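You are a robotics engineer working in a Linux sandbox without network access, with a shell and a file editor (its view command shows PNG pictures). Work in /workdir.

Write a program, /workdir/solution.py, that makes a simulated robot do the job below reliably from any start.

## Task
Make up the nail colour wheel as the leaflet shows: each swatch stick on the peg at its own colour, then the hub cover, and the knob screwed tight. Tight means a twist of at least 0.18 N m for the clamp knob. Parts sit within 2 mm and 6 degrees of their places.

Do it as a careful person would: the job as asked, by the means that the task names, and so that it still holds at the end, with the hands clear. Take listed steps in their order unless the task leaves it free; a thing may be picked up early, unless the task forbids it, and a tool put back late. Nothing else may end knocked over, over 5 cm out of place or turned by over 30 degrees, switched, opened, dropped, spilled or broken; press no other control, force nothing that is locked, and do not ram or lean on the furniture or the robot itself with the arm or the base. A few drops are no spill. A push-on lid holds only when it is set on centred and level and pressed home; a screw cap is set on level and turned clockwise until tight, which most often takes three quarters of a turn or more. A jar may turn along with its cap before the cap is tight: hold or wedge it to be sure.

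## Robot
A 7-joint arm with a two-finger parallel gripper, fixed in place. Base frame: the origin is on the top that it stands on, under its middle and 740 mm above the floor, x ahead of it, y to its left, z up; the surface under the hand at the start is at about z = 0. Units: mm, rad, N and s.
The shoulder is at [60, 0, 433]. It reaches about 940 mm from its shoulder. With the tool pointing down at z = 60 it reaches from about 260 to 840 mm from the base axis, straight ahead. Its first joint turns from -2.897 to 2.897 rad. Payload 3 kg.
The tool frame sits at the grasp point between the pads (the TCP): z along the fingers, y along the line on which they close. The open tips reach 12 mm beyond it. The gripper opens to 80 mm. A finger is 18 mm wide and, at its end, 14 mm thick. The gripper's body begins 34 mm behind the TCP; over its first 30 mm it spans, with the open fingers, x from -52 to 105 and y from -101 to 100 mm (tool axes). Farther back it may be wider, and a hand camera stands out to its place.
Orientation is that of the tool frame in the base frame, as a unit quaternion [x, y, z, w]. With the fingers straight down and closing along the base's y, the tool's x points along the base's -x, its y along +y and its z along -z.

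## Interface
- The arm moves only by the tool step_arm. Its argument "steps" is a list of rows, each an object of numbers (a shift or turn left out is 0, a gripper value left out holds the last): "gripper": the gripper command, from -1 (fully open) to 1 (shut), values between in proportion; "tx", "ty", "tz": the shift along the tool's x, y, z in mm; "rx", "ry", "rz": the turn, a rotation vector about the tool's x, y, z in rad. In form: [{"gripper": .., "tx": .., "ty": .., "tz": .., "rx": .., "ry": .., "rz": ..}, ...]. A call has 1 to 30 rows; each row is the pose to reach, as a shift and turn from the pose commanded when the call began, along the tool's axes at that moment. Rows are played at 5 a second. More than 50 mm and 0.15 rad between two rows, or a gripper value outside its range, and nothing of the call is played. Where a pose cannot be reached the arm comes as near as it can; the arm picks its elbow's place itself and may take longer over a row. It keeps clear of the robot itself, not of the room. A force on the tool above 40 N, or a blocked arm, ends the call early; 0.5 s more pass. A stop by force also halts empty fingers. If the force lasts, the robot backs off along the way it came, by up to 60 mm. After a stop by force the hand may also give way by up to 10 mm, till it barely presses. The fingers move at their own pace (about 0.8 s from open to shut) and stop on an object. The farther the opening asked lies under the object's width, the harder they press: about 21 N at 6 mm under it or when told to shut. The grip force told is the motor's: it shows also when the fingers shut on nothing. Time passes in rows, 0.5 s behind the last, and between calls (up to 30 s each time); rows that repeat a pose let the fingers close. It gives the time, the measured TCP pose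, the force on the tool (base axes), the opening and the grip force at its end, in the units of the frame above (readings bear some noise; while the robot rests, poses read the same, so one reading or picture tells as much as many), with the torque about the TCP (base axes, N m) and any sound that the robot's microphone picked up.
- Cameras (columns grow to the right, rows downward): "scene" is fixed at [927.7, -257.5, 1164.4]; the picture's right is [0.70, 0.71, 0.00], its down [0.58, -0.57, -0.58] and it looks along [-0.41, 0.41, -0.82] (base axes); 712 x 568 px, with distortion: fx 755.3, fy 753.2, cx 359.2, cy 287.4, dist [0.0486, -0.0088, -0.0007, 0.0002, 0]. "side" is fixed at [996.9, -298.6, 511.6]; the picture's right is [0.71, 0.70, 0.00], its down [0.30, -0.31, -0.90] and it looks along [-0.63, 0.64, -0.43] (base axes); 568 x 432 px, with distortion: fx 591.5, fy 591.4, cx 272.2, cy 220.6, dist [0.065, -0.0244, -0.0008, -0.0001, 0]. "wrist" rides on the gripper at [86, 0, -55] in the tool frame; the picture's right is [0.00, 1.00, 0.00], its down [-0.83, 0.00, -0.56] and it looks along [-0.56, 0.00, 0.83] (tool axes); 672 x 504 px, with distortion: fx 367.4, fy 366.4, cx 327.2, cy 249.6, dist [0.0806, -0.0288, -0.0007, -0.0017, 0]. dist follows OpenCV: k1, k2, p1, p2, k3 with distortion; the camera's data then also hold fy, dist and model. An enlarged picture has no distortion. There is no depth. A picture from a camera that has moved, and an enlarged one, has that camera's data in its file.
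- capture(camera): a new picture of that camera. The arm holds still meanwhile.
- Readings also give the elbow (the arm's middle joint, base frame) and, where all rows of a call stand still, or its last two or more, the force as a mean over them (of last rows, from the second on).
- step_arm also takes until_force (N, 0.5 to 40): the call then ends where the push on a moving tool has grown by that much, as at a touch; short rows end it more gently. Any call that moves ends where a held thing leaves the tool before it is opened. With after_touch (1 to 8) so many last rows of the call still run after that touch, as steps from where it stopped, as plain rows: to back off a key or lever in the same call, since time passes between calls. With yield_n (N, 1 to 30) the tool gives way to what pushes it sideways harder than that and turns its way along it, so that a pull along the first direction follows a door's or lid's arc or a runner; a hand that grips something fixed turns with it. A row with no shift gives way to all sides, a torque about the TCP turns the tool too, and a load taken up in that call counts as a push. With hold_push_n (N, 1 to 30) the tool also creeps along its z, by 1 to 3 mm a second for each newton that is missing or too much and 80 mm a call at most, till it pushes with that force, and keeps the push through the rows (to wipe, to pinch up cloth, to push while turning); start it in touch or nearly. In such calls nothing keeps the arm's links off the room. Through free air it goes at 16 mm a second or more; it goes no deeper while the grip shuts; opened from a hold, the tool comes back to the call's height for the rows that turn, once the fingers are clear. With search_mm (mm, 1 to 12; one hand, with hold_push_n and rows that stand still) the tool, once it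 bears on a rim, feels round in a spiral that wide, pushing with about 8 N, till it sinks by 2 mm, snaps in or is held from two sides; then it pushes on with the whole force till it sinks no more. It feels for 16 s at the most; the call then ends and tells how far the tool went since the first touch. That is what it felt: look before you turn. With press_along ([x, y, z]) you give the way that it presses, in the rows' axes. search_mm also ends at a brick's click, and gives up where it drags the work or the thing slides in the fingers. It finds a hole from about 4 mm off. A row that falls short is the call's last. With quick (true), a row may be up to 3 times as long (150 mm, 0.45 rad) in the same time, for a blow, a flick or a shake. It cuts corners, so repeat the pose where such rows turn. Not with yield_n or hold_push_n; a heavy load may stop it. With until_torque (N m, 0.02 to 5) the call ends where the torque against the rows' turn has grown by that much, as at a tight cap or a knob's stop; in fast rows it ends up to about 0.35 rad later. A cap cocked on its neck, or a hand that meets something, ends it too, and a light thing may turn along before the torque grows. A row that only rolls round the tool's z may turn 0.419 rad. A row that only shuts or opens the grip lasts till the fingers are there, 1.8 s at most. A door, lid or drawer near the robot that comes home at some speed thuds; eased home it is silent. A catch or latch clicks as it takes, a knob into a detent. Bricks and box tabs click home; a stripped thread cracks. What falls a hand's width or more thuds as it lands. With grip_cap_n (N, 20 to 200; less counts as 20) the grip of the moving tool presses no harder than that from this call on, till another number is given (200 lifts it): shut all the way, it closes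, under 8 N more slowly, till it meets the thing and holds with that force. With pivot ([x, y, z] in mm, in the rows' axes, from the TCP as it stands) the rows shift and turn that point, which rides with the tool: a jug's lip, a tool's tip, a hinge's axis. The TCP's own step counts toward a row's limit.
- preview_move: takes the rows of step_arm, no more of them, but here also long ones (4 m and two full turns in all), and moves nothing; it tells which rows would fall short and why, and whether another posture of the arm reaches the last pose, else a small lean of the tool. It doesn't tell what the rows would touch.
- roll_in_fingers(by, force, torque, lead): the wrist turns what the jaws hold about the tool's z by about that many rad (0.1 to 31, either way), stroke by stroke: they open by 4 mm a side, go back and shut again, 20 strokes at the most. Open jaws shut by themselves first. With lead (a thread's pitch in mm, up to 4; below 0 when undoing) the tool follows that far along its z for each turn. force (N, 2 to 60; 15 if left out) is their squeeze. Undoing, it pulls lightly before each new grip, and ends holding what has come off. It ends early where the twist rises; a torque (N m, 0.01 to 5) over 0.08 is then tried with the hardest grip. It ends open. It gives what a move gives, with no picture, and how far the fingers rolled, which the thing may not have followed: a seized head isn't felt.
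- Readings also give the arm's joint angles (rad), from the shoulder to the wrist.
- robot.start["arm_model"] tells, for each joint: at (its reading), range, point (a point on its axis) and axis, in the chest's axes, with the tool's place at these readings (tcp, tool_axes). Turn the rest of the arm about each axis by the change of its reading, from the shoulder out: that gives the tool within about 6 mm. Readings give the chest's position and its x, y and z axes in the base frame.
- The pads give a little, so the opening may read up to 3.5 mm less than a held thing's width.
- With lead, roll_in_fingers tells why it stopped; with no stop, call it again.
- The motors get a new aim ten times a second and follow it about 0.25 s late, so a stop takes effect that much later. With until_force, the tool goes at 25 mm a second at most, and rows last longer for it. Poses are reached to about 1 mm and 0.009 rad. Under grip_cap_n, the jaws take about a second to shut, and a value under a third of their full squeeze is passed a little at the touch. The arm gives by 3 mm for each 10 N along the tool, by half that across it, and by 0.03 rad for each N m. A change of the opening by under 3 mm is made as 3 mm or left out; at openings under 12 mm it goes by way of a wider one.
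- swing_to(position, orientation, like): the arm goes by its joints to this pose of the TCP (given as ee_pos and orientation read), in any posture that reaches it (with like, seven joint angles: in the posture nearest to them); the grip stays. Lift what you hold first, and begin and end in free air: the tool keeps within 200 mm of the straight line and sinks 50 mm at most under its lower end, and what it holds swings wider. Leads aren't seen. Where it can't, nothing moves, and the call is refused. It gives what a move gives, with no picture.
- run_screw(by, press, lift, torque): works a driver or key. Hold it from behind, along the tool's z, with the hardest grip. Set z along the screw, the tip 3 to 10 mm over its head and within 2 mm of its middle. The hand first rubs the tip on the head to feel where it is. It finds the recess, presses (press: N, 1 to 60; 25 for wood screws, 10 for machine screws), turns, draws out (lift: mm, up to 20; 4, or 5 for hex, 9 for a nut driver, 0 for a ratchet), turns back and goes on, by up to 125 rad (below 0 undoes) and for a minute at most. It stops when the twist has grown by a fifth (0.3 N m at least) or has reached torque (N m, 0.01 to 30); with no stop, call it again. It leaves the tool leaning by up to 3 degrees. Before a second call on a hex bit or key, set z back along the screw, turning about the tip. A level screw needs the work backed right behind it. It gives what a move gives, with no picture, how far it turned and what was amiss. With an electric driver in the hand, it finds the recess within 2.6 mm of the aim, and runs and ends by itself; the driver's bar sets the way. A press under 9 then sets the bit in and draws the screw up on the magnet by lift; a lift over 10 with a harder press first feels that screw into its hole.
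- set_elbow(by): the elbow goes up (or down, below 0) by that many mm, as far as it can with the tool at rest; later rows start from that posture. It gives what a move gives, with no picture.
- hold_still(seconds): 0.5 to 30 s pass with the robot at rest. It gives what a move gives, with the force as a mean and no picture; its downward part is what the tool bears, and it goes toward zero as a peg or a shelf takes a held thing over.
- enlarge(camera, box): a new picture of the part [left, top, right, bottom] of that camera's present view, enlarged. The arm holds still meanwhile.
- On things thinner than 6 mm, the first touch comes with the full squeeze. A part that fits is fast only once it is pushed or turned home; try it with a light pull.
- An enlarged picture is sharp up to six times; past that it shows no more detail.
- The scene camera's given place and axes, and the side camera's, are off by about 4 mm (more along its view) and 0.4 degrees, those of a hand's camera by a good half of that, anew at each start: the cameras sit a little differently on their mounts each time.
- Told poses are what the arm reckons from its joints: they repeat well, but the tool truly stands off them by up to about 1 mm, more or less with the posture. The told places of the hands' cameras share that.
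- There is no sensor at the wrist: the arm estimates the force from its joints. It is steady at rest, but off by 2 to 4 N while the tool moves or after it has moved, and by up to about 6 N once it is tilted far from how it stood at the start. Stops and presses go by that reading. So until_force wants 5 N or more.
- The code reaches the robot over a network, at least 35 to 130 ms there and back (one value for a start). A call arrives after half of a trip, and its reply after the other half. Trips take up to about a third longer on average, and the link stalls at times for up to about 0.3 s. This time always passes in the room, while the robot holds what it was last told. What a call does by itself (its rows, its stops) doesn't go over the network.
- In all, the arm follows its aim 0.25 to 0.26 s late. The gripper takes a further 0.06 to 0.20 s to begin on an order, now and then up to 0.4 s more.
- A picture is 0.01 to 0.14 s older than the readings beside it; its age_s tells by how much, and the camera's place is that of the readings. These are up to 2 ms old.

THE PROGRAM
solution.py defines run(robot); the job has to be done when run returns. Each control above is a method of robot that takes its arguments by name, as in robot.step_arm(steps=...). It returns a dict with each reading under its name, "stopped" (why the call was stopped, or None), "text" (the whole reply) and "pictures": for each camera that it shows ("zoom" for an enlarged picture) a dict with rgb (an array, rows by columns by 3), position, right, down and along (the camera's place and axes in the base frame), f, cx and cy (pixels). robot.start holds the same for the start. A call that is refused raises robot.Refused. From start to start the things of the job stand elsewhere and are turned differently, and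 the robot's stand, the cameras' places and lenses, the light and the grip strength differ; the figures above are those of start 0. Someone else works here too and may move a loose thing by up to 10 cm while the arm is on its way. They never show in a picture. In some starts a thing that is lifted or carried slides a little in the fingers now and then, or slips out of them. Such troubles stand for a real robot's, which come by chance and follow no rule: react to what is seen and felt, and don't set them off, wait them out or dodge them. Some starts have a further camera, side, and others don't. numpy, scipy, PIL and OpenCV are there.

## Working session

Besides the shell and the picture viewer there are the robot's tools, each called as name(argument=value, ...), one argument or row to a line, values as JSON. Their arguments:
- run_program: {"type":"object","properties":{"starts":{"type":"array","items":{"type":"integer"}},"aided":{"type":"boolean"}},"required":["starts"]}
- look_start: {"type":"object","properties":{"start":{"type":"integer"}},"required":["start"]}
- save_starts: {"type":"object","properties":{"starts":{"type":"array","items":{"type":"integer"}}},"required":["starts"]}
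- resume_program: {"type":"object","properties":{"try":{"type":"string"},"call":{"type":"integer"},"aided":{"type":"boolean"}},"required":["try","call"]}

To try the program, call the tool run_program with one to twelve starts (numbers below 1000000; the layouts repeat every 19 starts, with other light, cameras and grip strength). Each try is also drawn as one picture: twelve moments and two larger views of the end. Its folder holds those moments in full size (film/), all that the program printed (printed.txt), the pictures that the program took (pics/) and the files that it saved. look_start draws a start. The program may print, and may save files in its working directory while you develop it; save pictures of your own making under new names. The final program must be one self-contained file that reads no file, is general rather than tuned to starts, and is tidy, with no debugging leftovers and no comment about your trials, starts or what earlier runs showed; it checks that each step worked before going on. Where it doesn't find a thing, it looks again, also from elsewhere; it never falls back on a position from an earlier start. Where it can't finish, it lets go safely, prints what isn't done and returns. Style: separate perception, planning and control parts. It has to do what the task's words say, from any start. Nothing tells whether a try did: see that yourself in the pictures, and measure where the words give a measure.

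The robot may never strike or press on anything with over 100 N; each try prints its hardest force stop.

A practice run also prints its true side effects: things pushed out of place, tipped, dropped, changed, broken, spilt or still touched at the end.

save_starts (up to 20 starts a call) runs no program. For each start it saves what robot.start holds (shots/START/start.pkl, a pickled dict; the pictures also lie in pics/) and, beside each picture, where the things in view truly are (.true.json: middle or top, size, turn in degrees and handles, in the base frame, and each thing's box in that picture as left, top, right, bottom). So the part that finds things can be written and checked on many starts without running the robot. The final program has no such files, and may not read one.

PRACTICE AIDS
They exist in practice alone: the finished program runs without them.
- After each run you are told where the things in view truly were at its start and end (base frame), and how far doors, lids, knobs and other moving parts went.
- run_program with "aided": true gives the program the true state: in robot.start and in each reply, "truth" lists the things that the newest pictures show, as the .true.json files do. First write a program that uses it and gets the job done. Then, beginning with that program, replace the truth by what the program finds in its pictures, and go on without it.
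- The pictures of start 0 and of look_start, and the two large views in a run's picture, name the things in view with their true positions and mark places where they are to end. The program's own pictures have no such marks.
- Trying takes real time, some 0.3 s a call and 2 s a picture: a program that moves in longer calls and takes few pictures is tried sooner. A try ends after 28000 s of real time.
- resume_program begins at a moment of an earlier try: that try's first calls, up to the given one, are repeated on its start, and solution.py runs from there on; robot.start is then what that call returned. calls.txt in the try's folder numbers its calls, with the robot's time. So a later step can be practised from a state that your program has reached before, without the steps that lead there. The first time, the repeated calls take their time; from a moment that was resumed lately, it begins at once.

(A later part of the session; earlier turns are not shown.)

```bash
cd /workdir && ls dev src runs | head -150 && wc -l src/*.py && cat src/p0_head.py
```

```text
dev:
_r.py
a.png
all1.png
all2.png
b.png
b_flip.py
b_tip.py
base.py
br.sh
c.png
cols0.pkl
cols6.pkl
dbg.py
e1.py
e2.py
ed.py
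fitstick.py
fitwheel.py
fitwheel2.py
geo.py
held.pkl
layouts.pkl
lg.sh
mk.sh
mk_held.py
mk_surv.py
resume.py
sol.py
surv.pkl
t_a.py
t_b.py
t_c.py
t_col.py
t_find.py
t_fw.py
t_geo.py
t_geo2.py
t_held.py
t_knob.py
t_mask.py
t_ov.py
t_pert.py
t_pink.py
t_plate.py
t_room.py
t_tip.py
t_wheel.py
util.py
wheelfit.pkl
wheelfit2.pkl
x_all.py
x_geo.py
x_ins.py
x_knob.py
x_place.py
x_rest.py
x_survey.py
x_t.py
x_track.py

runs:
002_start1
003_start13
004_start13
005_start13
006_start13
007_start0
007_start1
007_start18
007_start5
007_start6
007_start9
008_start13
009_start13
010_start13
011_start13
012_start13
012_start6
012_start9
013_start6
014_start6
015_start6
016_start13
017_start13
018_start13
019_start1
019_start18
019_start5
019_start9
020_start1
020_start2
020_start3
020_start4
020_start7
020_start8
021_start0
021_start1
021_start11
021_start14
021_start17
021_start2
022_start2
023_start17
024_start17
025_start17
026_start0
026_start1
026_start11
026_start2
026_start6
026_start9
027_start6
028_start10
028_start12
028_start14
028_start15
028_start16
028_start20
028_start25
028_start30
028_start5
029_start25
030_start25
031_start25
032_start25

src:
p0_head.py
p1_see.py
p2_plan.py
p3_control.py
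p4_job.py
  195 src/p0_head.py
  635 src/p1_see.py
  233 src/p2_plan.py
  133 src/p3_control.py
  351 src/p4_job.py
 1547 total
"""Makes up the nail colour wheel: twelve swatch sticks, the hub cover, the clamp knob.

The file has four parts: the product's and the hand's dimensions, perception, planning and
control. Lengths are in mm, angles in rad. A thing's pose is a 4 x 4 matrix in the base frame.
"""
from copy import copy
from dataclasses import dataclass, field, replace
from itertools import chain, islice, product

import cv2
import numpy as np
from scipy.ndimage import gaussian_filter1d
from scipy.optimize import least_squares
from scipy.spatial.transform import Rotation

# ======================================================================================
# Dimensions
# ======================================================================================

# The colours in the leaflet's order, which runs clockwise round the wheel, with their
# brightness (red, green, blue) as a share of the white plastic's.
COLOURS = {
    "red": (0.82, 0.14, 0.18), "orange": (1.03, 0.50, 0.14), "yellow": (1.03, 0.92, 0.15),
    "green": (0.22, 0.66, 0.32), "teal": (0.15, 0.72, 0.75), "blue": (0.15, 0.27, 0.88),
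    "purple": (0.45, 0.22, 0.72), "pink": (0.98, 0.58, 0.75), "brown": (0.42, 0.24, 0.17),
    "black": (0.16, 0.17, 0.17), "grey": (0.54, 0.57, 0.62), "white": (1.0, 1.0, 1.0),
}
SECTOR = 2 * np.pi / len(COLOURS)

# Wheel: origin under its middle, x through the red sector.
WHEEL_RADIUS = 83.0
FLOOR_Z, SEAT_Z, TAB_TOP, PEG_TOP, POST_TOP = 9.0, 21.7, 27.5, 29.2, 60.5
HUB_RADIUS, RIM_INNER, RIM_OUTER, PEG_CIRCLE, POST_RADIUS = 41.0, 74.0, 80.0, 31.0, 4.0
DIVIDER_HALF_ANGLE = 0.0258
BEVEL = 0.3

# Stick: origin in the middle of the hole on the upper face, x towards the nail.
BAR_END, BAR_HALF_WIDTH, BAR_THICKNESS, HOLE_RADIUS = -5.75, 4.96, 4.0, 2.35
NAIL_ROOT, NAIL_TIP = 51.7, 83.0
NAIL_MIDDLE, NAIL_AXES = np.array([60.9, 0.0, -2.7]), np.array([22.6, 8.73, 5.6])

# Cover and knob: origin in the middle of the top.
COVER_HEIGHT, COVER_RADIUS, BOSS_HEIGHT, BOSS_RADIUS, BORE_RADIUS = 20.8, 40.1, 13.5, 14.0, 4.4
KNOB_HEIGHT, KNOB_RADIUS, KNOB_GRIP_HEIGHT, COLLAR_RADIUS = 19.7, 15.9, 13.2, 10.5
THREAD_PITCH, THREAD_TRAVEL, TIGHT_TORQUE = 1.25, 7.0, 0.18

# Parts boards. A stick lies on two rails, which leave this stretch of it free.
BOARD_TOP, RAIL_TOP, BETWEEN_RAILS = 20.0, 31.0, (5.0, 47.5)

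# Hand, in the tool frame.
FULL_OPENING, TIP, PAD, PALM, FINGER_HALF_WIDTH, FINGER_THICKNESS = 80.0, 12.0, 6.0, -34.0, 9.0, 14.0
CAMERA_PLACE, CAMERA_AXIS = np.array([86.0, 0.0, -55.0]), np.array([-0.56, 0.0, 0.83])
HAND_SURFACE = np.array([*product((-20.0, 20.0), np.linspace(-101.0, 101.0, 21), (-36.0, -50.0, -65.0, -80.0)),
                         *product((-54.0, -30.0), (-15.0, 0.0, 15.0), (-40.0, -60.0, -80.0)),
                         *((x, y, z) for x, z in ((73.0, -60.0), (84.0, -52.0), (94.0, -44.0), (106.0, -62.0))
                           for y in (-15.0, 0.0, 15.0))])

# Arm, and the plate that it is bolted to, in the base frame.
SHOULDER = np.array([60.0, 0.0, 433.0])
UPPER_ARM, FOREARM, FOREARM_CRANK = 326.6, 392.8, 0.212
WRIST_BEHIND, WRIST_ASIDE, WRIST_MIDDLE, MOST_BEND = 207.0, 88.0, -0.785, 0.576
PLATE_LOW, PLATE_HIGH = np.array([-195.0, -130.0, 66.0]), np.array([150.0, 218.0, 100.0])


# ======================================================================================
# Geometry
# ======================================================================================

def frame(position=(0.0, 0.0, 0.0), turn=(0.0, 0.0, 0.0)):
    """The pose with this position and rotation vector."""
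    pose = np.eye(4)
    pose[:3, :3] = cv2.Rodrigues(np.array(turn, float))[0]
    pose[:3, 3] = position
    return pose


def level(position, yaw=0.0):
    return frame(position, (0.0, 0.0, yaw))


def raised(pose, by):
    return frame((0, 0, by)) @ pose


def at_height(pose, z):
    return raised(pose, z - pose[2, 3])


def apply(pose, points):
    return np.asarray(points, float) @ pose[:3, :3].T + pose[:3, 3]


def inverse(pose):
    return np.linalg.inv(pose)


def heading(pose):
    return float(np.arctan2(pose[1, 0], pose[0, 0]))


def tilt(pose):
    return float(np.arccos(np.clip(pose[2, 2], -1.0, 1.0)))


def wrap(angle):
    return (angle + np.pi) % (2 * np.pi) - np.pi


def unit(angle):
    angle = np.asarray(angle, float)
    return np.stack([np.cos(angle), np.sin(angle), np.zeros_like(angle)], -1)


def apart(a, b):
    """The distance of two points as seen from above."""
    return float(np.hypot(a[0] - b[0], a[1] - b[1]))


def difference(a, b):
    """The shift and the rotation vector that lead from one pose to another, in the first's axes."""
    change = inverse(a) @ b
    return np.r_[change[:3, 3], Rotation.from_matrix(change[:3, :3]).as_rotvec()]


def close(a, b, distance, angle):
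    change = difference(a, b)
    return np.linalg.norm(change[:3]) <= distance and np.linalg.norm(change[3:]) <= angle


def crossing(eye, points, z):
    """Where the lines of sight to some points pass a height."""
    share = (z - points[..., 2:]) / np.maximum(eye[2] - points[..., 2:], 1.0)
    return points + (eye - points) * np.clip(share, 0.0, 1.0)


def off_plate(points):
    """The shortest way from the arm's plate to each of the points."""
    return points - np.clip(points, PLATE_LOW, PLATE_HIGH)


def behind_plate(eye, points):
    return np.any([~off_plate(crossing(eye, points, z))[..., :2].any(-1) for z in (PLATE_LOW[2], PLATE_HIGH[2])], 0)


def corners(low, high):
    return np.array(list(product(*zip(low, high))), float)


def cylinder(radius, low, high):
    ring = radius * unit(np.linspace(0, 2 * np.pi, 24, endpoint=False))
    return np.vstack([ring + [0, 0, low], ring + [0, 0, high]])


def hand_pose(position, yaw, lean=0.0, roll=0.0):
    """The tool pointing down with its camera looking along `yaw`; `lean` lowers the camera."""
    return level(position, yaw) @ frame(turn=(roll, 0, 0)) @ frame(turn=(0, np.pi - lean, 0))


def tipped(held, angle):
    """A pose in the tool frame, turned about the line between the pads' middles."""
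    return frame((0, 0, PAD)) @ frame(turn=(0, angle, 0)) @ frame((0, 0, -PAD)) @ held


def fingers(opening):
    """The corners of the two fingers in the tool frame."""
    gap = opening / 2
    tip = corners((-FINGER_HALF_WIDTH, gap, -6.0), (FINGER_HALF_WIDTH, gap + FINGER_THICKNESS, TIP))
    root = corners((-11.0, gap, PALM), (11.0, gap + 30.0, PALM))
    return [np.vstack([tip, root]) * [1, side, 1] for side in (-1, 1)]


def solids(name, pose):
    """A part as convex solids, given by their corners."""
    if name == "cover":
        pieces = [cylinder(COVER_RADIUS, -COVER_HEIGHT, -BOSS_HEIGHT), cylinder(BOSS_RADIUS, -BOSS_HEIGHT, 0.0)]
    elif name == "knob":
        pieces = [cylinder(KNOB_RADIUS, -KNOB_HEIGHT, 0.0)]
    else:
        pieces = [corners((BAR_END, -BAR_HALF_WIDTH, -BAR_THICKNESS), (NAIL_ROOT, BAR_HALF_WIDTH, 0.0)),
                  corners((NAIL_ROOT, -NAIL_AXES[1], -BAR_THICKNESS), (NAIL_TIP, NAIL_AXES[1], 2.0))]
    return [apply(pose, piece) for piece in pieces]


def post_solid(wheel):
    return apply(wheel, cylinder(POST_RADIUS, SEAT_Z, POST_TOP))


def seat(wheel, name):
    """The pose in which a part is to end."""
    if name in COLOURS:
        turn = -SECTOR * list(COLOURS).index(name)
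        return wheel @ level(PEG_CIRCLE * unit(turn) + [0, 0, SEAT_Z + BAR_THICKNESS], turn)
    return wheel @ frame((0, 0, SEAT_Z + BAR_THICKNESS + COVER_HEIGHT + KNOB_HEIGHT * (name == "knob")))
```

```bash
cd /workdir && sed -n 1,420p src/p1_see.py
```

```text
# ======================================================================================
# Perception
# ======================================================================================

class View:
    """A picture with its camera. `mount` corrects the camera's told pose."""

    def __init__(self, picture, mount=np.eye(4)):
        self.image = np.asarray(picture["rgb"], np.float32)
        axes = np.column_stack([picture["right"], picture["down"], picture["along"]])
        self.told = frame(picture["position"], Rotation.from_matrix(axes).as_rotvec())
        self.pose = self.told @ mount
        self.focal = np.array([picture["f"], picture.get("fy", picture["f"])], float)
        self.centre = np.array([picture["cx"], picture["cy"]], float)
        self.distortion = np.array(picture.get("dist", np.zeros(5)), float)
        self.clear = np.zeros(self.image.shape[:2], np.uint8)
        self.clear[3:-3, 3:-3] = 1

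    @property
    def eye(self):
        return self.pose[:3, 3]

    def project(self, points):
        local = (np.asarray(points, float) - self.eye) @ self.pose[:3, :3]
        depth = np.maximum(local[..., 2], 1.0)
        x, y = local[..., 0] / depth, local[..., 1] / depth
        k1, k2, p1, p2, k3 = self.distortion
        r2 = np.minimum(x * x + y * y, 2.5)
        gain = 1 + r2 * (k1 + r2 * (k2 + r2 * k3))
        bent = np.stack([x * gain + 2 * p1 * x * y + p2 * (r2 + 2 * x * x),
                         y * gain + 2 * p2 * x * y + p1 * (r2 + 2 * y * y)], -1)
        return np.clip(bent * self.focal + self.centre, -2e4, 2e4)

    def pixels_per_mm(self, points):
        return self.focal[0] / np.maximum((points - self.eye) @ self.pose[:3, 2], 1.0)

    def sample(self, pixels, layer=None):
        """The values of the picture, or of a layer of its size, at these pixels."""
        layer = self.image if layer is None else layer
        grid = np.atleast_2d(pixels[..., 0]), np.atleast_2d(pixels[..., 1])
        values = cv2.remap(layer, *(g.astype(np.float32) for g in grid), cv2.INTER_LINEAR)
        return values.reshape(pixels.shape[:-1] + layer.shape[2:])

    def shows(self, points):
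        return (self.sample(self.project(points), self.clear) > 0) & ~behind_plate(self.eye, points)

    def colour(self, points):
        """The median colour of those of the points that are in sight, or None."""
        seen = self.shows(points)
        return np.median(self.sample(self.project(points))[seen], axis=0) if seen.sum() > 2 else None

    def without(self, bodies, margin=1.0):
        """This view with what lies behind some convex solids masked out."""
        view = copy(self)
        view.clear = self.clear.copy()
        for points in bodies:
            outline = cv2.convexHull(np.round(self.project(points)).astype(np.int32))
            width = min(margin * self.pixels_per_mm(points.mean(0)), 20.0)
            cv2.fillConvexPoly(view.clear, outline, 0)
            cv2.polylines(view.clear, [outline], True, 0, int(2 * width) + 1)
        return view

    def from_above(self, middle, half, height, step):
        """The square round `middle` on a level plane: its points, colours and mask of sight."""
        line = np.arange(-half, half + step / 2, step)
        x, y = np.meshgrid(middle[0] + line, middle[1] + line)
        points = np.stack([x, y, np.full_like(x, height)], -1)
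        pixels = self.project(points)
        blur = 0.4 * step * self.pixels_per_mm(points.mean((0, 1)))
        smooth = cv2.GaussianBlur(self.image, (0, 0), float(np.clip(blur, 0.3, 4.0)))
        return points, self.sample(pixels, smooth), self.sample(pixels, self.clear)


@dataclass
class Edges:
    """Points on a thing's edges, in its own frame. `outward` points across the edge;
    `sign` is 1 where the inner side is the brighter one, -1 the darker one, 0 either."""
    point: np.ndarray
    tangent: np.ndarray
    outward: np.ndarray
    sign: np.ndarray
    feature: np.ndarray

    @staticmethod
    def of(feature, point, tangent, outward, sign, keep=True):
        point = np.asarray(point, float)
        count = len(point)
        edges = Edges(point, np.broadcast_to(tangent, point.shape), np.broadcast_to(outward, point.shape),
                      np.full(count, sign), np.full(count, feature, "U12"))
        return edges[np.broadcast_to(keep, count)]

    @staticmethod
    def join(pieces):
        return Edges(*map(np.concatenate, zip(*(vars(piece).values() for piece in pieces))))

    def __getitem__(self, keep):
        return Edges(*(column[keep] for column in vars(self).values()))


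def circle_edges(feature, eye, radius, z, sign, count, facing=(-1.0, 1.0)):
    """A level circle, or the part whose outer side faces the eye within the given cosines."""
    outward = unit((np.arange(count) + 0.5) * 2 * np.pi / count)
    point = radius * outward + [0, 0, z]
    sight = eye - point
    cosine = np.sum(sight * outward, 1) / np.linalg.norm(sight, axis=1)
    return Edges.of(feature, point, np.cross([0, 0, 1], outward), outward, sign,
                    (cosine >= facing[0]) & (cosine <= facing[1]))


def sight_radius(eye, points, z):
    """How far from the axis the lines of sight to some points pass at a height."""
    passing = points + (eye - points) * (z - points[:, 2:]) / (eye[2] - points[:, 2:])
    return np.hypot(passing[:, 0], passing[:, 1])


def wheel_edges(eye):
    pieces = [circle_edges("hub", eye, HUB_RADIUS - BEVEL / 2, SEAT_Z - BEVEL, 1, 120, (-1, -0.03)),
              circle_edges("rim", eye, RIM_INNER, SEAT_Z - BEVEL, -1, 120, (0.05, 1)),
              circle_edges("rim", eye, RIM_OUTER - BEVEL / 2, SEAT_Z - BEVEL, 0, 120, (-1, -0.3))]
    for index, side in product(range(len(COLOURS)), (-1, 1)):
        along = unit((index + 0.5) * SECTOR + side * DIVIDER_HALF_ANGLE)
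        point = np.arange(43.0, 71.0, 3.0)[:, None] * along + [0, 0, FLOOR_Z]
        radius = sight_radius(eye, point, SEAT_Z)
        pieces.append(Edges.of("divider", point, along, side * np.cross([0, 0, 1], along), 1,
                               (radius > HUB_RADIUS + 2) & (radius < RIM_INNER - 2)))
    return Edges.join(pieces)


def nail_edges(eye):
    """The outline of the nail's front, which is half of an ellipsoid."""
    pole = (eye - NAIL_MIDDLE) / NAIL_AXES
    size = np.linalg.norm(pole)
    first = np.cross([1.0, 0.0, 0.0], pole)
    first /= np.linalg.norm(first)
    second = np.cross(pole / size, first)
    angle = np.linspace(0, 2 * np.pi, 40, endpoint=False)[:, None]
    ring = pole / size ** 2 + np.sqrt(1 - size ** -2) * (np.cos(angle) * first + np.sin(angle) * second)
    tangent = (np.cos(angle) * second - np.sin(angle) * first) * NAIL_AXES
    outward = ring / NAIL_AXES
    return Edges.of("nail", NAIL_MIDDLE + ring * NAIL_AXES, tangent / np.linalg.norm(tangent, axis=1)[:, None],
                    outward / np.linalg.norm(outward, axis=1)[:, None], 0, ring[:, 0] > -0.2)


def stick_edges(eye):
    across = np.linspace(-3.0, 3.0, 5)
    end_z = BEVEL - BAR_THICKNESS if eye[0] < BAR_END else 0.0
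    pieces = [circle_edges("hole", eye, HOLE_RADIUS, 0.0, -1, 14), nail_edges(eye),
              Edges.of("end", [(BAR_END, y, end_z) for y in across], (0, 1, 0), (-1, 0, 0), 1),
              Edges.of("root", [(NAIL_ROOT, y, 0.0) for y in across], (0, 1, 0), (1, 0, 0), 0)]
    for side in (-1, 1):
        z = BEVEL - BAR_THICKNESS if side * eye[1] > BAR_HALF_WIDTH else 0.0
        points = [(x, side * BAR_HALF_WIDTH, z) for x in np.arange(-3.0, 46.0, 3.0)]
        pieces.append(Edges.of("side", points, (1, 0, 0), (0, side, 0), 1))
    return Edges.join(pieces)


def unsigned(outline):
    """The outline of a thing that may be brighter or darker than what is behind it."""
    return lambda eye: replace(edges := outline(eye), sign=0 * edges.sign)


def only(outline, *features):
    return lambda eye: (edges := outline(eye))[np.isin(edges.feature, features)]


def cover_edges(eye):
    disc_z = -BOSS_HEIGHT - BEVEL
    return Edges.join([circle_edges("disc", eye, COVER_RADIUS - BEVEL, disc_z, 0, 60, (-1, -0.03)),
                       circle_edges("disc", eye, COVER_RADIUS - BEVEL, disc_z, 1, 60, (0.1, 1)),
                       circle_edges("boss", eye, BOSS_RADIUS - BEVEL, -BEVEL, 1, 36, (0.1, 1)),
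                       circle_edges("bore", eye, BORE_RADIUS, 0.0, -1, 20)])


def knob_edges(eye):
    skirt = circle_edges("skirt", eye, KNOB_RADIUS, -KNOB_GRIP_HEIGHT, 0, 48, (0.15, 1))
    collar = circle_edges("skirt", eye, COLLAR_RADIUS, -KNOB_HEIGHT, 0, 28, (0.15, 1))
    return Edges.join([circle_edges("top", eye, KNOB_RADIUS, 0.0, -1, 48, (-1, 0.0)),
                       skirt[sight_radius(eye, skirt.point, -KNOB_HEIGHT) > COLLAR_RADIUS],
                       collar[sight_radius(eye, collar.point, -KNOB_GRIP_HEIGHT) > KNOB_RADIUS]])


@dataclass
class Matches:
    """Where a view shows the edges of a thing."""
    view: View
    edges: Edges
    pixel: np.ndarray
    normal: np.ndarray
    scale: np.ndarray
    strength: np.ndarray

    @property
    def found(self):
        return self.strength > 0.018

    def errors(self, pose):
        """How far, in mm, the thing's edges at this pose lie from the ones seen. The nail's
        outline counts for less, since its sheen blurs it."""
        offset = self.view.project(apply(pose, self.edges.point)) - self.pixel
        return np.sum(offset * self.normal, 1) / self.scale * np.where(self.edges.feature == "nail", 0.6, 1.0)


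def edges_in_view(view, outline, pose):
    """A thing's edges that are in sight, with their pixels and outward normals in the picture."""
    edges = outline(apply(inverse(pose), view.eye))
    edges = edges[view.shows(apply(pose, edges.point))] if len(edges.point) else edges
    pixel = view.project(apply(pose, edges.point))
    along = view.project(apply(pose, edges.point + 0.2 * edges.tangent)) - pixel
    across = view.project(apply(pose, edges.point + 0.2 * edges.outward)) - pixel
    normal = along[:, ::-1] * [-1, 1] / (np.linalg.norm(along, axis=1)[:, None] + 1e-9)
    return edges, pixel, normal * np.where(np.sum(normal * across, 1) < 0, -1, 1)[:, None]


def edge_strength(slope, sign):
    """The strength of an edge from the outward slopes of the three colours."""
    rise = slope @ np.array([0.25, 0.3, 0.45], np.float32)
    return np.linalg.norm(slope, axis=-1) * (sign * rise <= 0)


def match_edges(view, outline, pose, reach):
    """Looks for each edge up to `reach` mm to either side of where the pose puts it."""
    edges, pixel, normal = edges_in_view(view, outline, pose)
    scale = view.pixels_per_mm(apply(pose, edges.point))
    if len(pixel) == 0:
        return Matches(view, edges, pixel, normal, scale, np.zeros(0))
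    span = max(reach * float(np.median(scale)), 2.0)
    steps = np.arange(-np.ceil(span) - 2, np.ceil(span) + 2.1, 0.5)
    line = pixel[:, None] + steps[:, None] * normal[:, None]
    along = normal[:, None, ::-1] * [-1, 1]
    profile = np.mean([view.sample(line + shift * along) for shift in (-1.5, -0.5, 0.5, 1.5)], axis=0)
    slope = 2 * gaussian_filter1d(profile, 1.6, axis=1, order=1) / (profile.mean(1, keepdims=True) + 25)
    strength = edge_strength(slope, edges.sign[:, None])
    before, at, after = strength[:, :-2], strength[:, 1:-1], strength[:, 2:]
    peak = (at >= before) & (at > after) & (np.abs(steps[1:-1]) <= span)
    rating = peak * at * np.exp(-(steps[1:-1] / span) ** 2)
    best = np.arange(len(pixel)), rating.argmax(1)
    curve = np.minimum(before[best] - 2 * at[best] + after[best], -1e-6)
    offset = steps[1:-1][best[1]] + np.clip(0.25 * (before[best] - after[best]) / curve, -0.25, 0.25)
    return Matches(view, edges, pixel + offset[:, None] * normal, normal, scale, peak[best] * at[best])


@dataclass
class Fit:
    """A fitted pose. Of its edges, the share `in_sight` could be looked for; of those, the pictures
    bear out the share `quality` in all, and `support` by feature. `evidence` grows with the number
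    and the contrast of the edges borne out."""
    pose: np.ndarray
    quality: float = 0.0
    in_sight: float = 0.0
    evidence: float = 0.0
    support: dict = field(default_factory=dict)

    @property
    def rating(self):
        return self.quality * min(1.0, self.in_sight / 0.8)

    def bears_out(self, **least):
        return all(self.support.get(feature, 0.0) >= share for feature, share in least.items())


def judge(views, outline, pose):
    """How well some views bear a pose out."""
    features, strength, total = [], [], 0
    for view in views:
        matches = match_edges(view, outline, pose, 1.2)
        good = matches.found & (np.abs(matches.errors(pose)) < np.maximum(0.45, 0.9 / matches.scale))
        features.append(matches.edges.feature)
        strength.append(good * matches.strength)
        total += len(outline(apply(inverse(pose), view.eye)).point)
    features, strength = np.concatenate(features), np.concatenate(strength)
    if len(features) < 8:
        return Fit(pose)
    names, counts = np.unique(features, return_counts=True)
    shares = [float(np.mean(strength[features == name] > 0)) for name in names]
    clarity = [np.mean((strength / (strength + 0.08))[features == name]) for name in names]
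    return Fit(pose, float(np.average(shares, weights=counts ** 0.5)), len(features) / total,
               float(clarity @ counts ** 0.5), dict(zip(map(str, names), shares)))


def fit_pose(views, outline, guess, spread, reaches=(2.5, 1.5, 0.8)):
    """Refines a pose. `spread` tells how far it may be off along and about the thing's axes."""
    spread = np.array(spread, float)
    free = np.flatnonzero(spread)

    def moved(values):
        change = np.zeros(6)
        change[free] = values * spread[free]
        return guess @ frame(change[:3], change[3:])

    def errors(values):
        pose = moved(values)
        return np.concatenate([matches.errors(pose) for matches in matched])

    values = np.zeros(len(free))
    for reach in reaches:
        matched = [match_edges(view, outline, moved(values), reach) for view in views]
        found = np.concatenate([matches.found for matches in matched])
        if found.sum() < 8:
            return Fit(guess)
        noise = np.maximum(0.2 * reach, 0.3 / np.concatenate([matches.scale for matches in matched]))
        for _ in range(5):
            error = errors(values)
            slopes = np.column_stack([errors(values + 1e-3 * step) - error for step in np.eye(len(free))]) / 1e-3
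            weight = found / (noise ** 2 + error ** 2) / 3
            values = values - np.linalg.solve(slopes.T @ (weight[:, None] * slopes) + np.eye(len(free)),
                                              slopes.T @ (weight * error) + values)
    return judge(views, outline, moved(values))


def best_nearby(view, outline, guess, changes, blur):
    """Of the poses `guess @ change`, the one whose edges meet the most edges in the picture."""
    edges, _, normal = edges_in_view(view, outline, guess)
    if len(normal) < 8:
        return guess
    sigma = max(blur * view.pixels_per_mm(guess[:3, 3]), 1.0)
    smooth = cv2.GaussianBlur(np.log(view.image + 25), (0, 0), sigma)
    poses = guess @ np.array(changes)
    pixels = view.project(edges.point @ poses[:, :3, :3].transpose(0, 2, 1) + poses[:, None, :3, 3])
    slope = view.sample(pixels + sigma * normal, smooth) - view.sample(pixels - sigma * normal, smooth)
    strength = edge_strength(slope, edges.sign) * (view.sample(pixels, view.clear) > 0)
    weight = np.array([np.sum(edges.feature == name) for name in edges.feature]) ** -0.5
    return poses[np.argmax((strength / (strength + 0.25)) @ weight)]


def edge_maps(view, middle, half, height, step, directions):
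    """On a level plane: its points, and how clear an edge is for each outward direction and sign."""
    points, colours, clear = view.from_above(middle, half, height, step)
    inside = cv2.erode(clear, np.ones((5, 5), np.uint8))
    colours = np.log(colours + 25)
    slope_x, slope_y = (cv2.Sobel(colours, cv2.CV_32F, *order) / 8 for order in ((1, 0), (0, 1)))
    total = np.sqrt(np.sum(slope_x ** 2 + slope_y ** 2, -1)) + 1e-6
    maps = {}
    for index in range(directions):
        x, y, _ = unit(index * 2 * np.pi / directions).astype(np.float32)
        aligned = (edge_strength(x * slope_x + y * slope_y, 1) / total) ** 6 * total / (total + 0.04)
        maps[index, 1] = cv2.dilate(aligned * inside, np.ones((3, 3), np.uint8))
    for index in range(directions):
        maps[index, -1] = maps[(index + directions // 2) % directions, 1]
        maps[index, 0] = np.maximum(maps[index, 1], maps[index, -1])
    return points, maps


def search_outline(view, shape, height, middle, half, count, step=1.25, directions=24):
    """Level poses, best first, at which a view shows a shape within a square of a level plane."""
    pad, tile = int(90 / step), int(shape.tile / step)
    points, maps = edge_maps(view, middle, half + pad * step, height, step, directions)
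    best, best_yaw = np.zeros(points.shape[:2], np.float32), np.zeros(points.shape[:2])
    last = len(points) - pad
    for top, left, yaw in product(range(pad, last, tile), range(pad, last, tile), shape.yaws):
        bottom, right = min(top + tile, last), min(left + tile, last)
        centre = points[(top + bottom) // 2, (left + right) // 2]
        pose = level(centre, yaw) @ frame(-np.array(shape.middle))
        edges = shape.outline(apply(inverse(pose), view.eye))
        rays = apply(pose, edges.point) - view.eye
        on_plane = view.eye + rays * (height - view.eye[2]) / rays[:, 2:]
        shifts = np.clip(np.round((on_plane - centre)[:, :2] / step), -pad, pad).astype(int)
        angles = np.arctan2(edges.outward[:, 1], edges.outward[:, 0]) + yaw
        indices = np.round(angles * directions / (2 * np.pi)).astype(int) % directions
        score = sum(maps[index, sign][top + y:bottom + y, left + x:right + x]
                    for (x, y), index, sign in zip(shifts, indices, edges.sign)) / len(shifts)
        best_yaw[top:bottom, left:right][score > best[top:bottom, left:right]] = yaw
        best[top:bottom, left:right] = np.maximum(best[top:bottom, left:right], score)
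    return [level(points[spot], best_yaw[spot]) @ frame(-np.array(shape.middle))
            for spot in peaks(best, 0.3, int(11 / step), count)]


def peaks(score, least, spacing, count):
    """The places (row, column) of a map's highest separate peaks."""
    score, places = score.copy(), []
    while len(places) < count and score.max() > least:
        row, column = np.unravel_index(score.argmax(), score.shape)
        places.append((row, column))
        cv2.circle(score, (int(column), int(row)), spacing, 0.0, -1)
    return places


def tint(colours):
    """Brightness and two colour contrasts, on a scale on which the light only adds a constant."""
    red, green, blue = np.moveaxis(np.log(np.asarray(colours, np.float32) + 0.12), -1, 0)
    return np.stack([0.25 * (red + green + blue), red - green, 0.5 * (red + green) - blue], -1)


def spot_wheel(view, middle=(300.0, 0.0), half=850.0, step=3.0):
    """The likeliest places of the ring of colours in a view, as (likeness, pose)."""
    points, colours, clear = view.from_above(middle, half, FLOOR_Z + 3, step)
    tints = tint(colours / max(np.percentile(view.image, 90), 1.0))
    line = np.arange(-round(RIM_INNER / step), round(RIM_INNER / step) + 1) * step
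    x, y = np.meshgrid(line, line)
    ring = ((np.hypot(x, y) > HUB_RADIUS + 3) & (np.hypot(x, y) < RIM_INNER - 3)).astype(np.float32)
    mean_of = ring / ring.sum()
    variance = np.sum(cv2.filter2D(tints ** 2, -1, mean_of) - cv2.filter2D(tints, -1, mean_of) ** 2, -1)
    seen = cv2.filter2D(clear.astype(np.float32), -1, mean_of) > 0.6
    best, best_yaw = np.zeros(seen.shape, np.float32), np.zeros(seen.shape)
    for yaw in np.arange(0, 2 * np.pi, SECTOR / 3):
        sector = np.round((yaw - np.arctan2(y, x)) / SECTOR).astype(int) % len(COLOURS)
        pattern = tint(list(COLOURS.values()))[sector]
        pattern = pattern - np.sum(pattern * mean_of[..., None], (0, 1))
        pattern /= np.sqrt(np.sum(pattern ** 2 * mean_of[..., None]))
        score = sum(cv2.filter2D(tints[..., k], -1, pattern[..., k] * mean_of) for k in range(3))
        score *= seen / np.sqrt(np.maximum(variance, 0) + 0.03)
        best_yaw[score > best] = yaw
        best = np.maximum(best, score)
    return [(float(best[spot]), level(points[spot] * [1, 1, 0], best_yaw[spot]))
            for spot in peaks(best, 0.55, int(60 / step), 3)]


def nearby(shift, turn=0.0, steps=4):
    """Level changes of pose on a grid of shifts and turns up to the given sizes."""
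    shifts = np.linspace(-shift, shift, 2 * steps + 1)
    turns = np.linspace(-turn, turn, 5) if turn else [0.0]
    return [level((x, y, 0.0), yaw) for x, y, yaw in product(shifts, shifts, turns)]


def past_parts(view, wheel, seated):
    """The view without the wheel's post and the parts that are on the wheel."""
    return view.without([post_solid(wheel), *(solid for name in seated for solid in solids(name, seat(wheel, name)))])


def fit_empty_wheel(view, guess):
    """The wheel's fit in a view that shows all of it, from a rough guess."""
```

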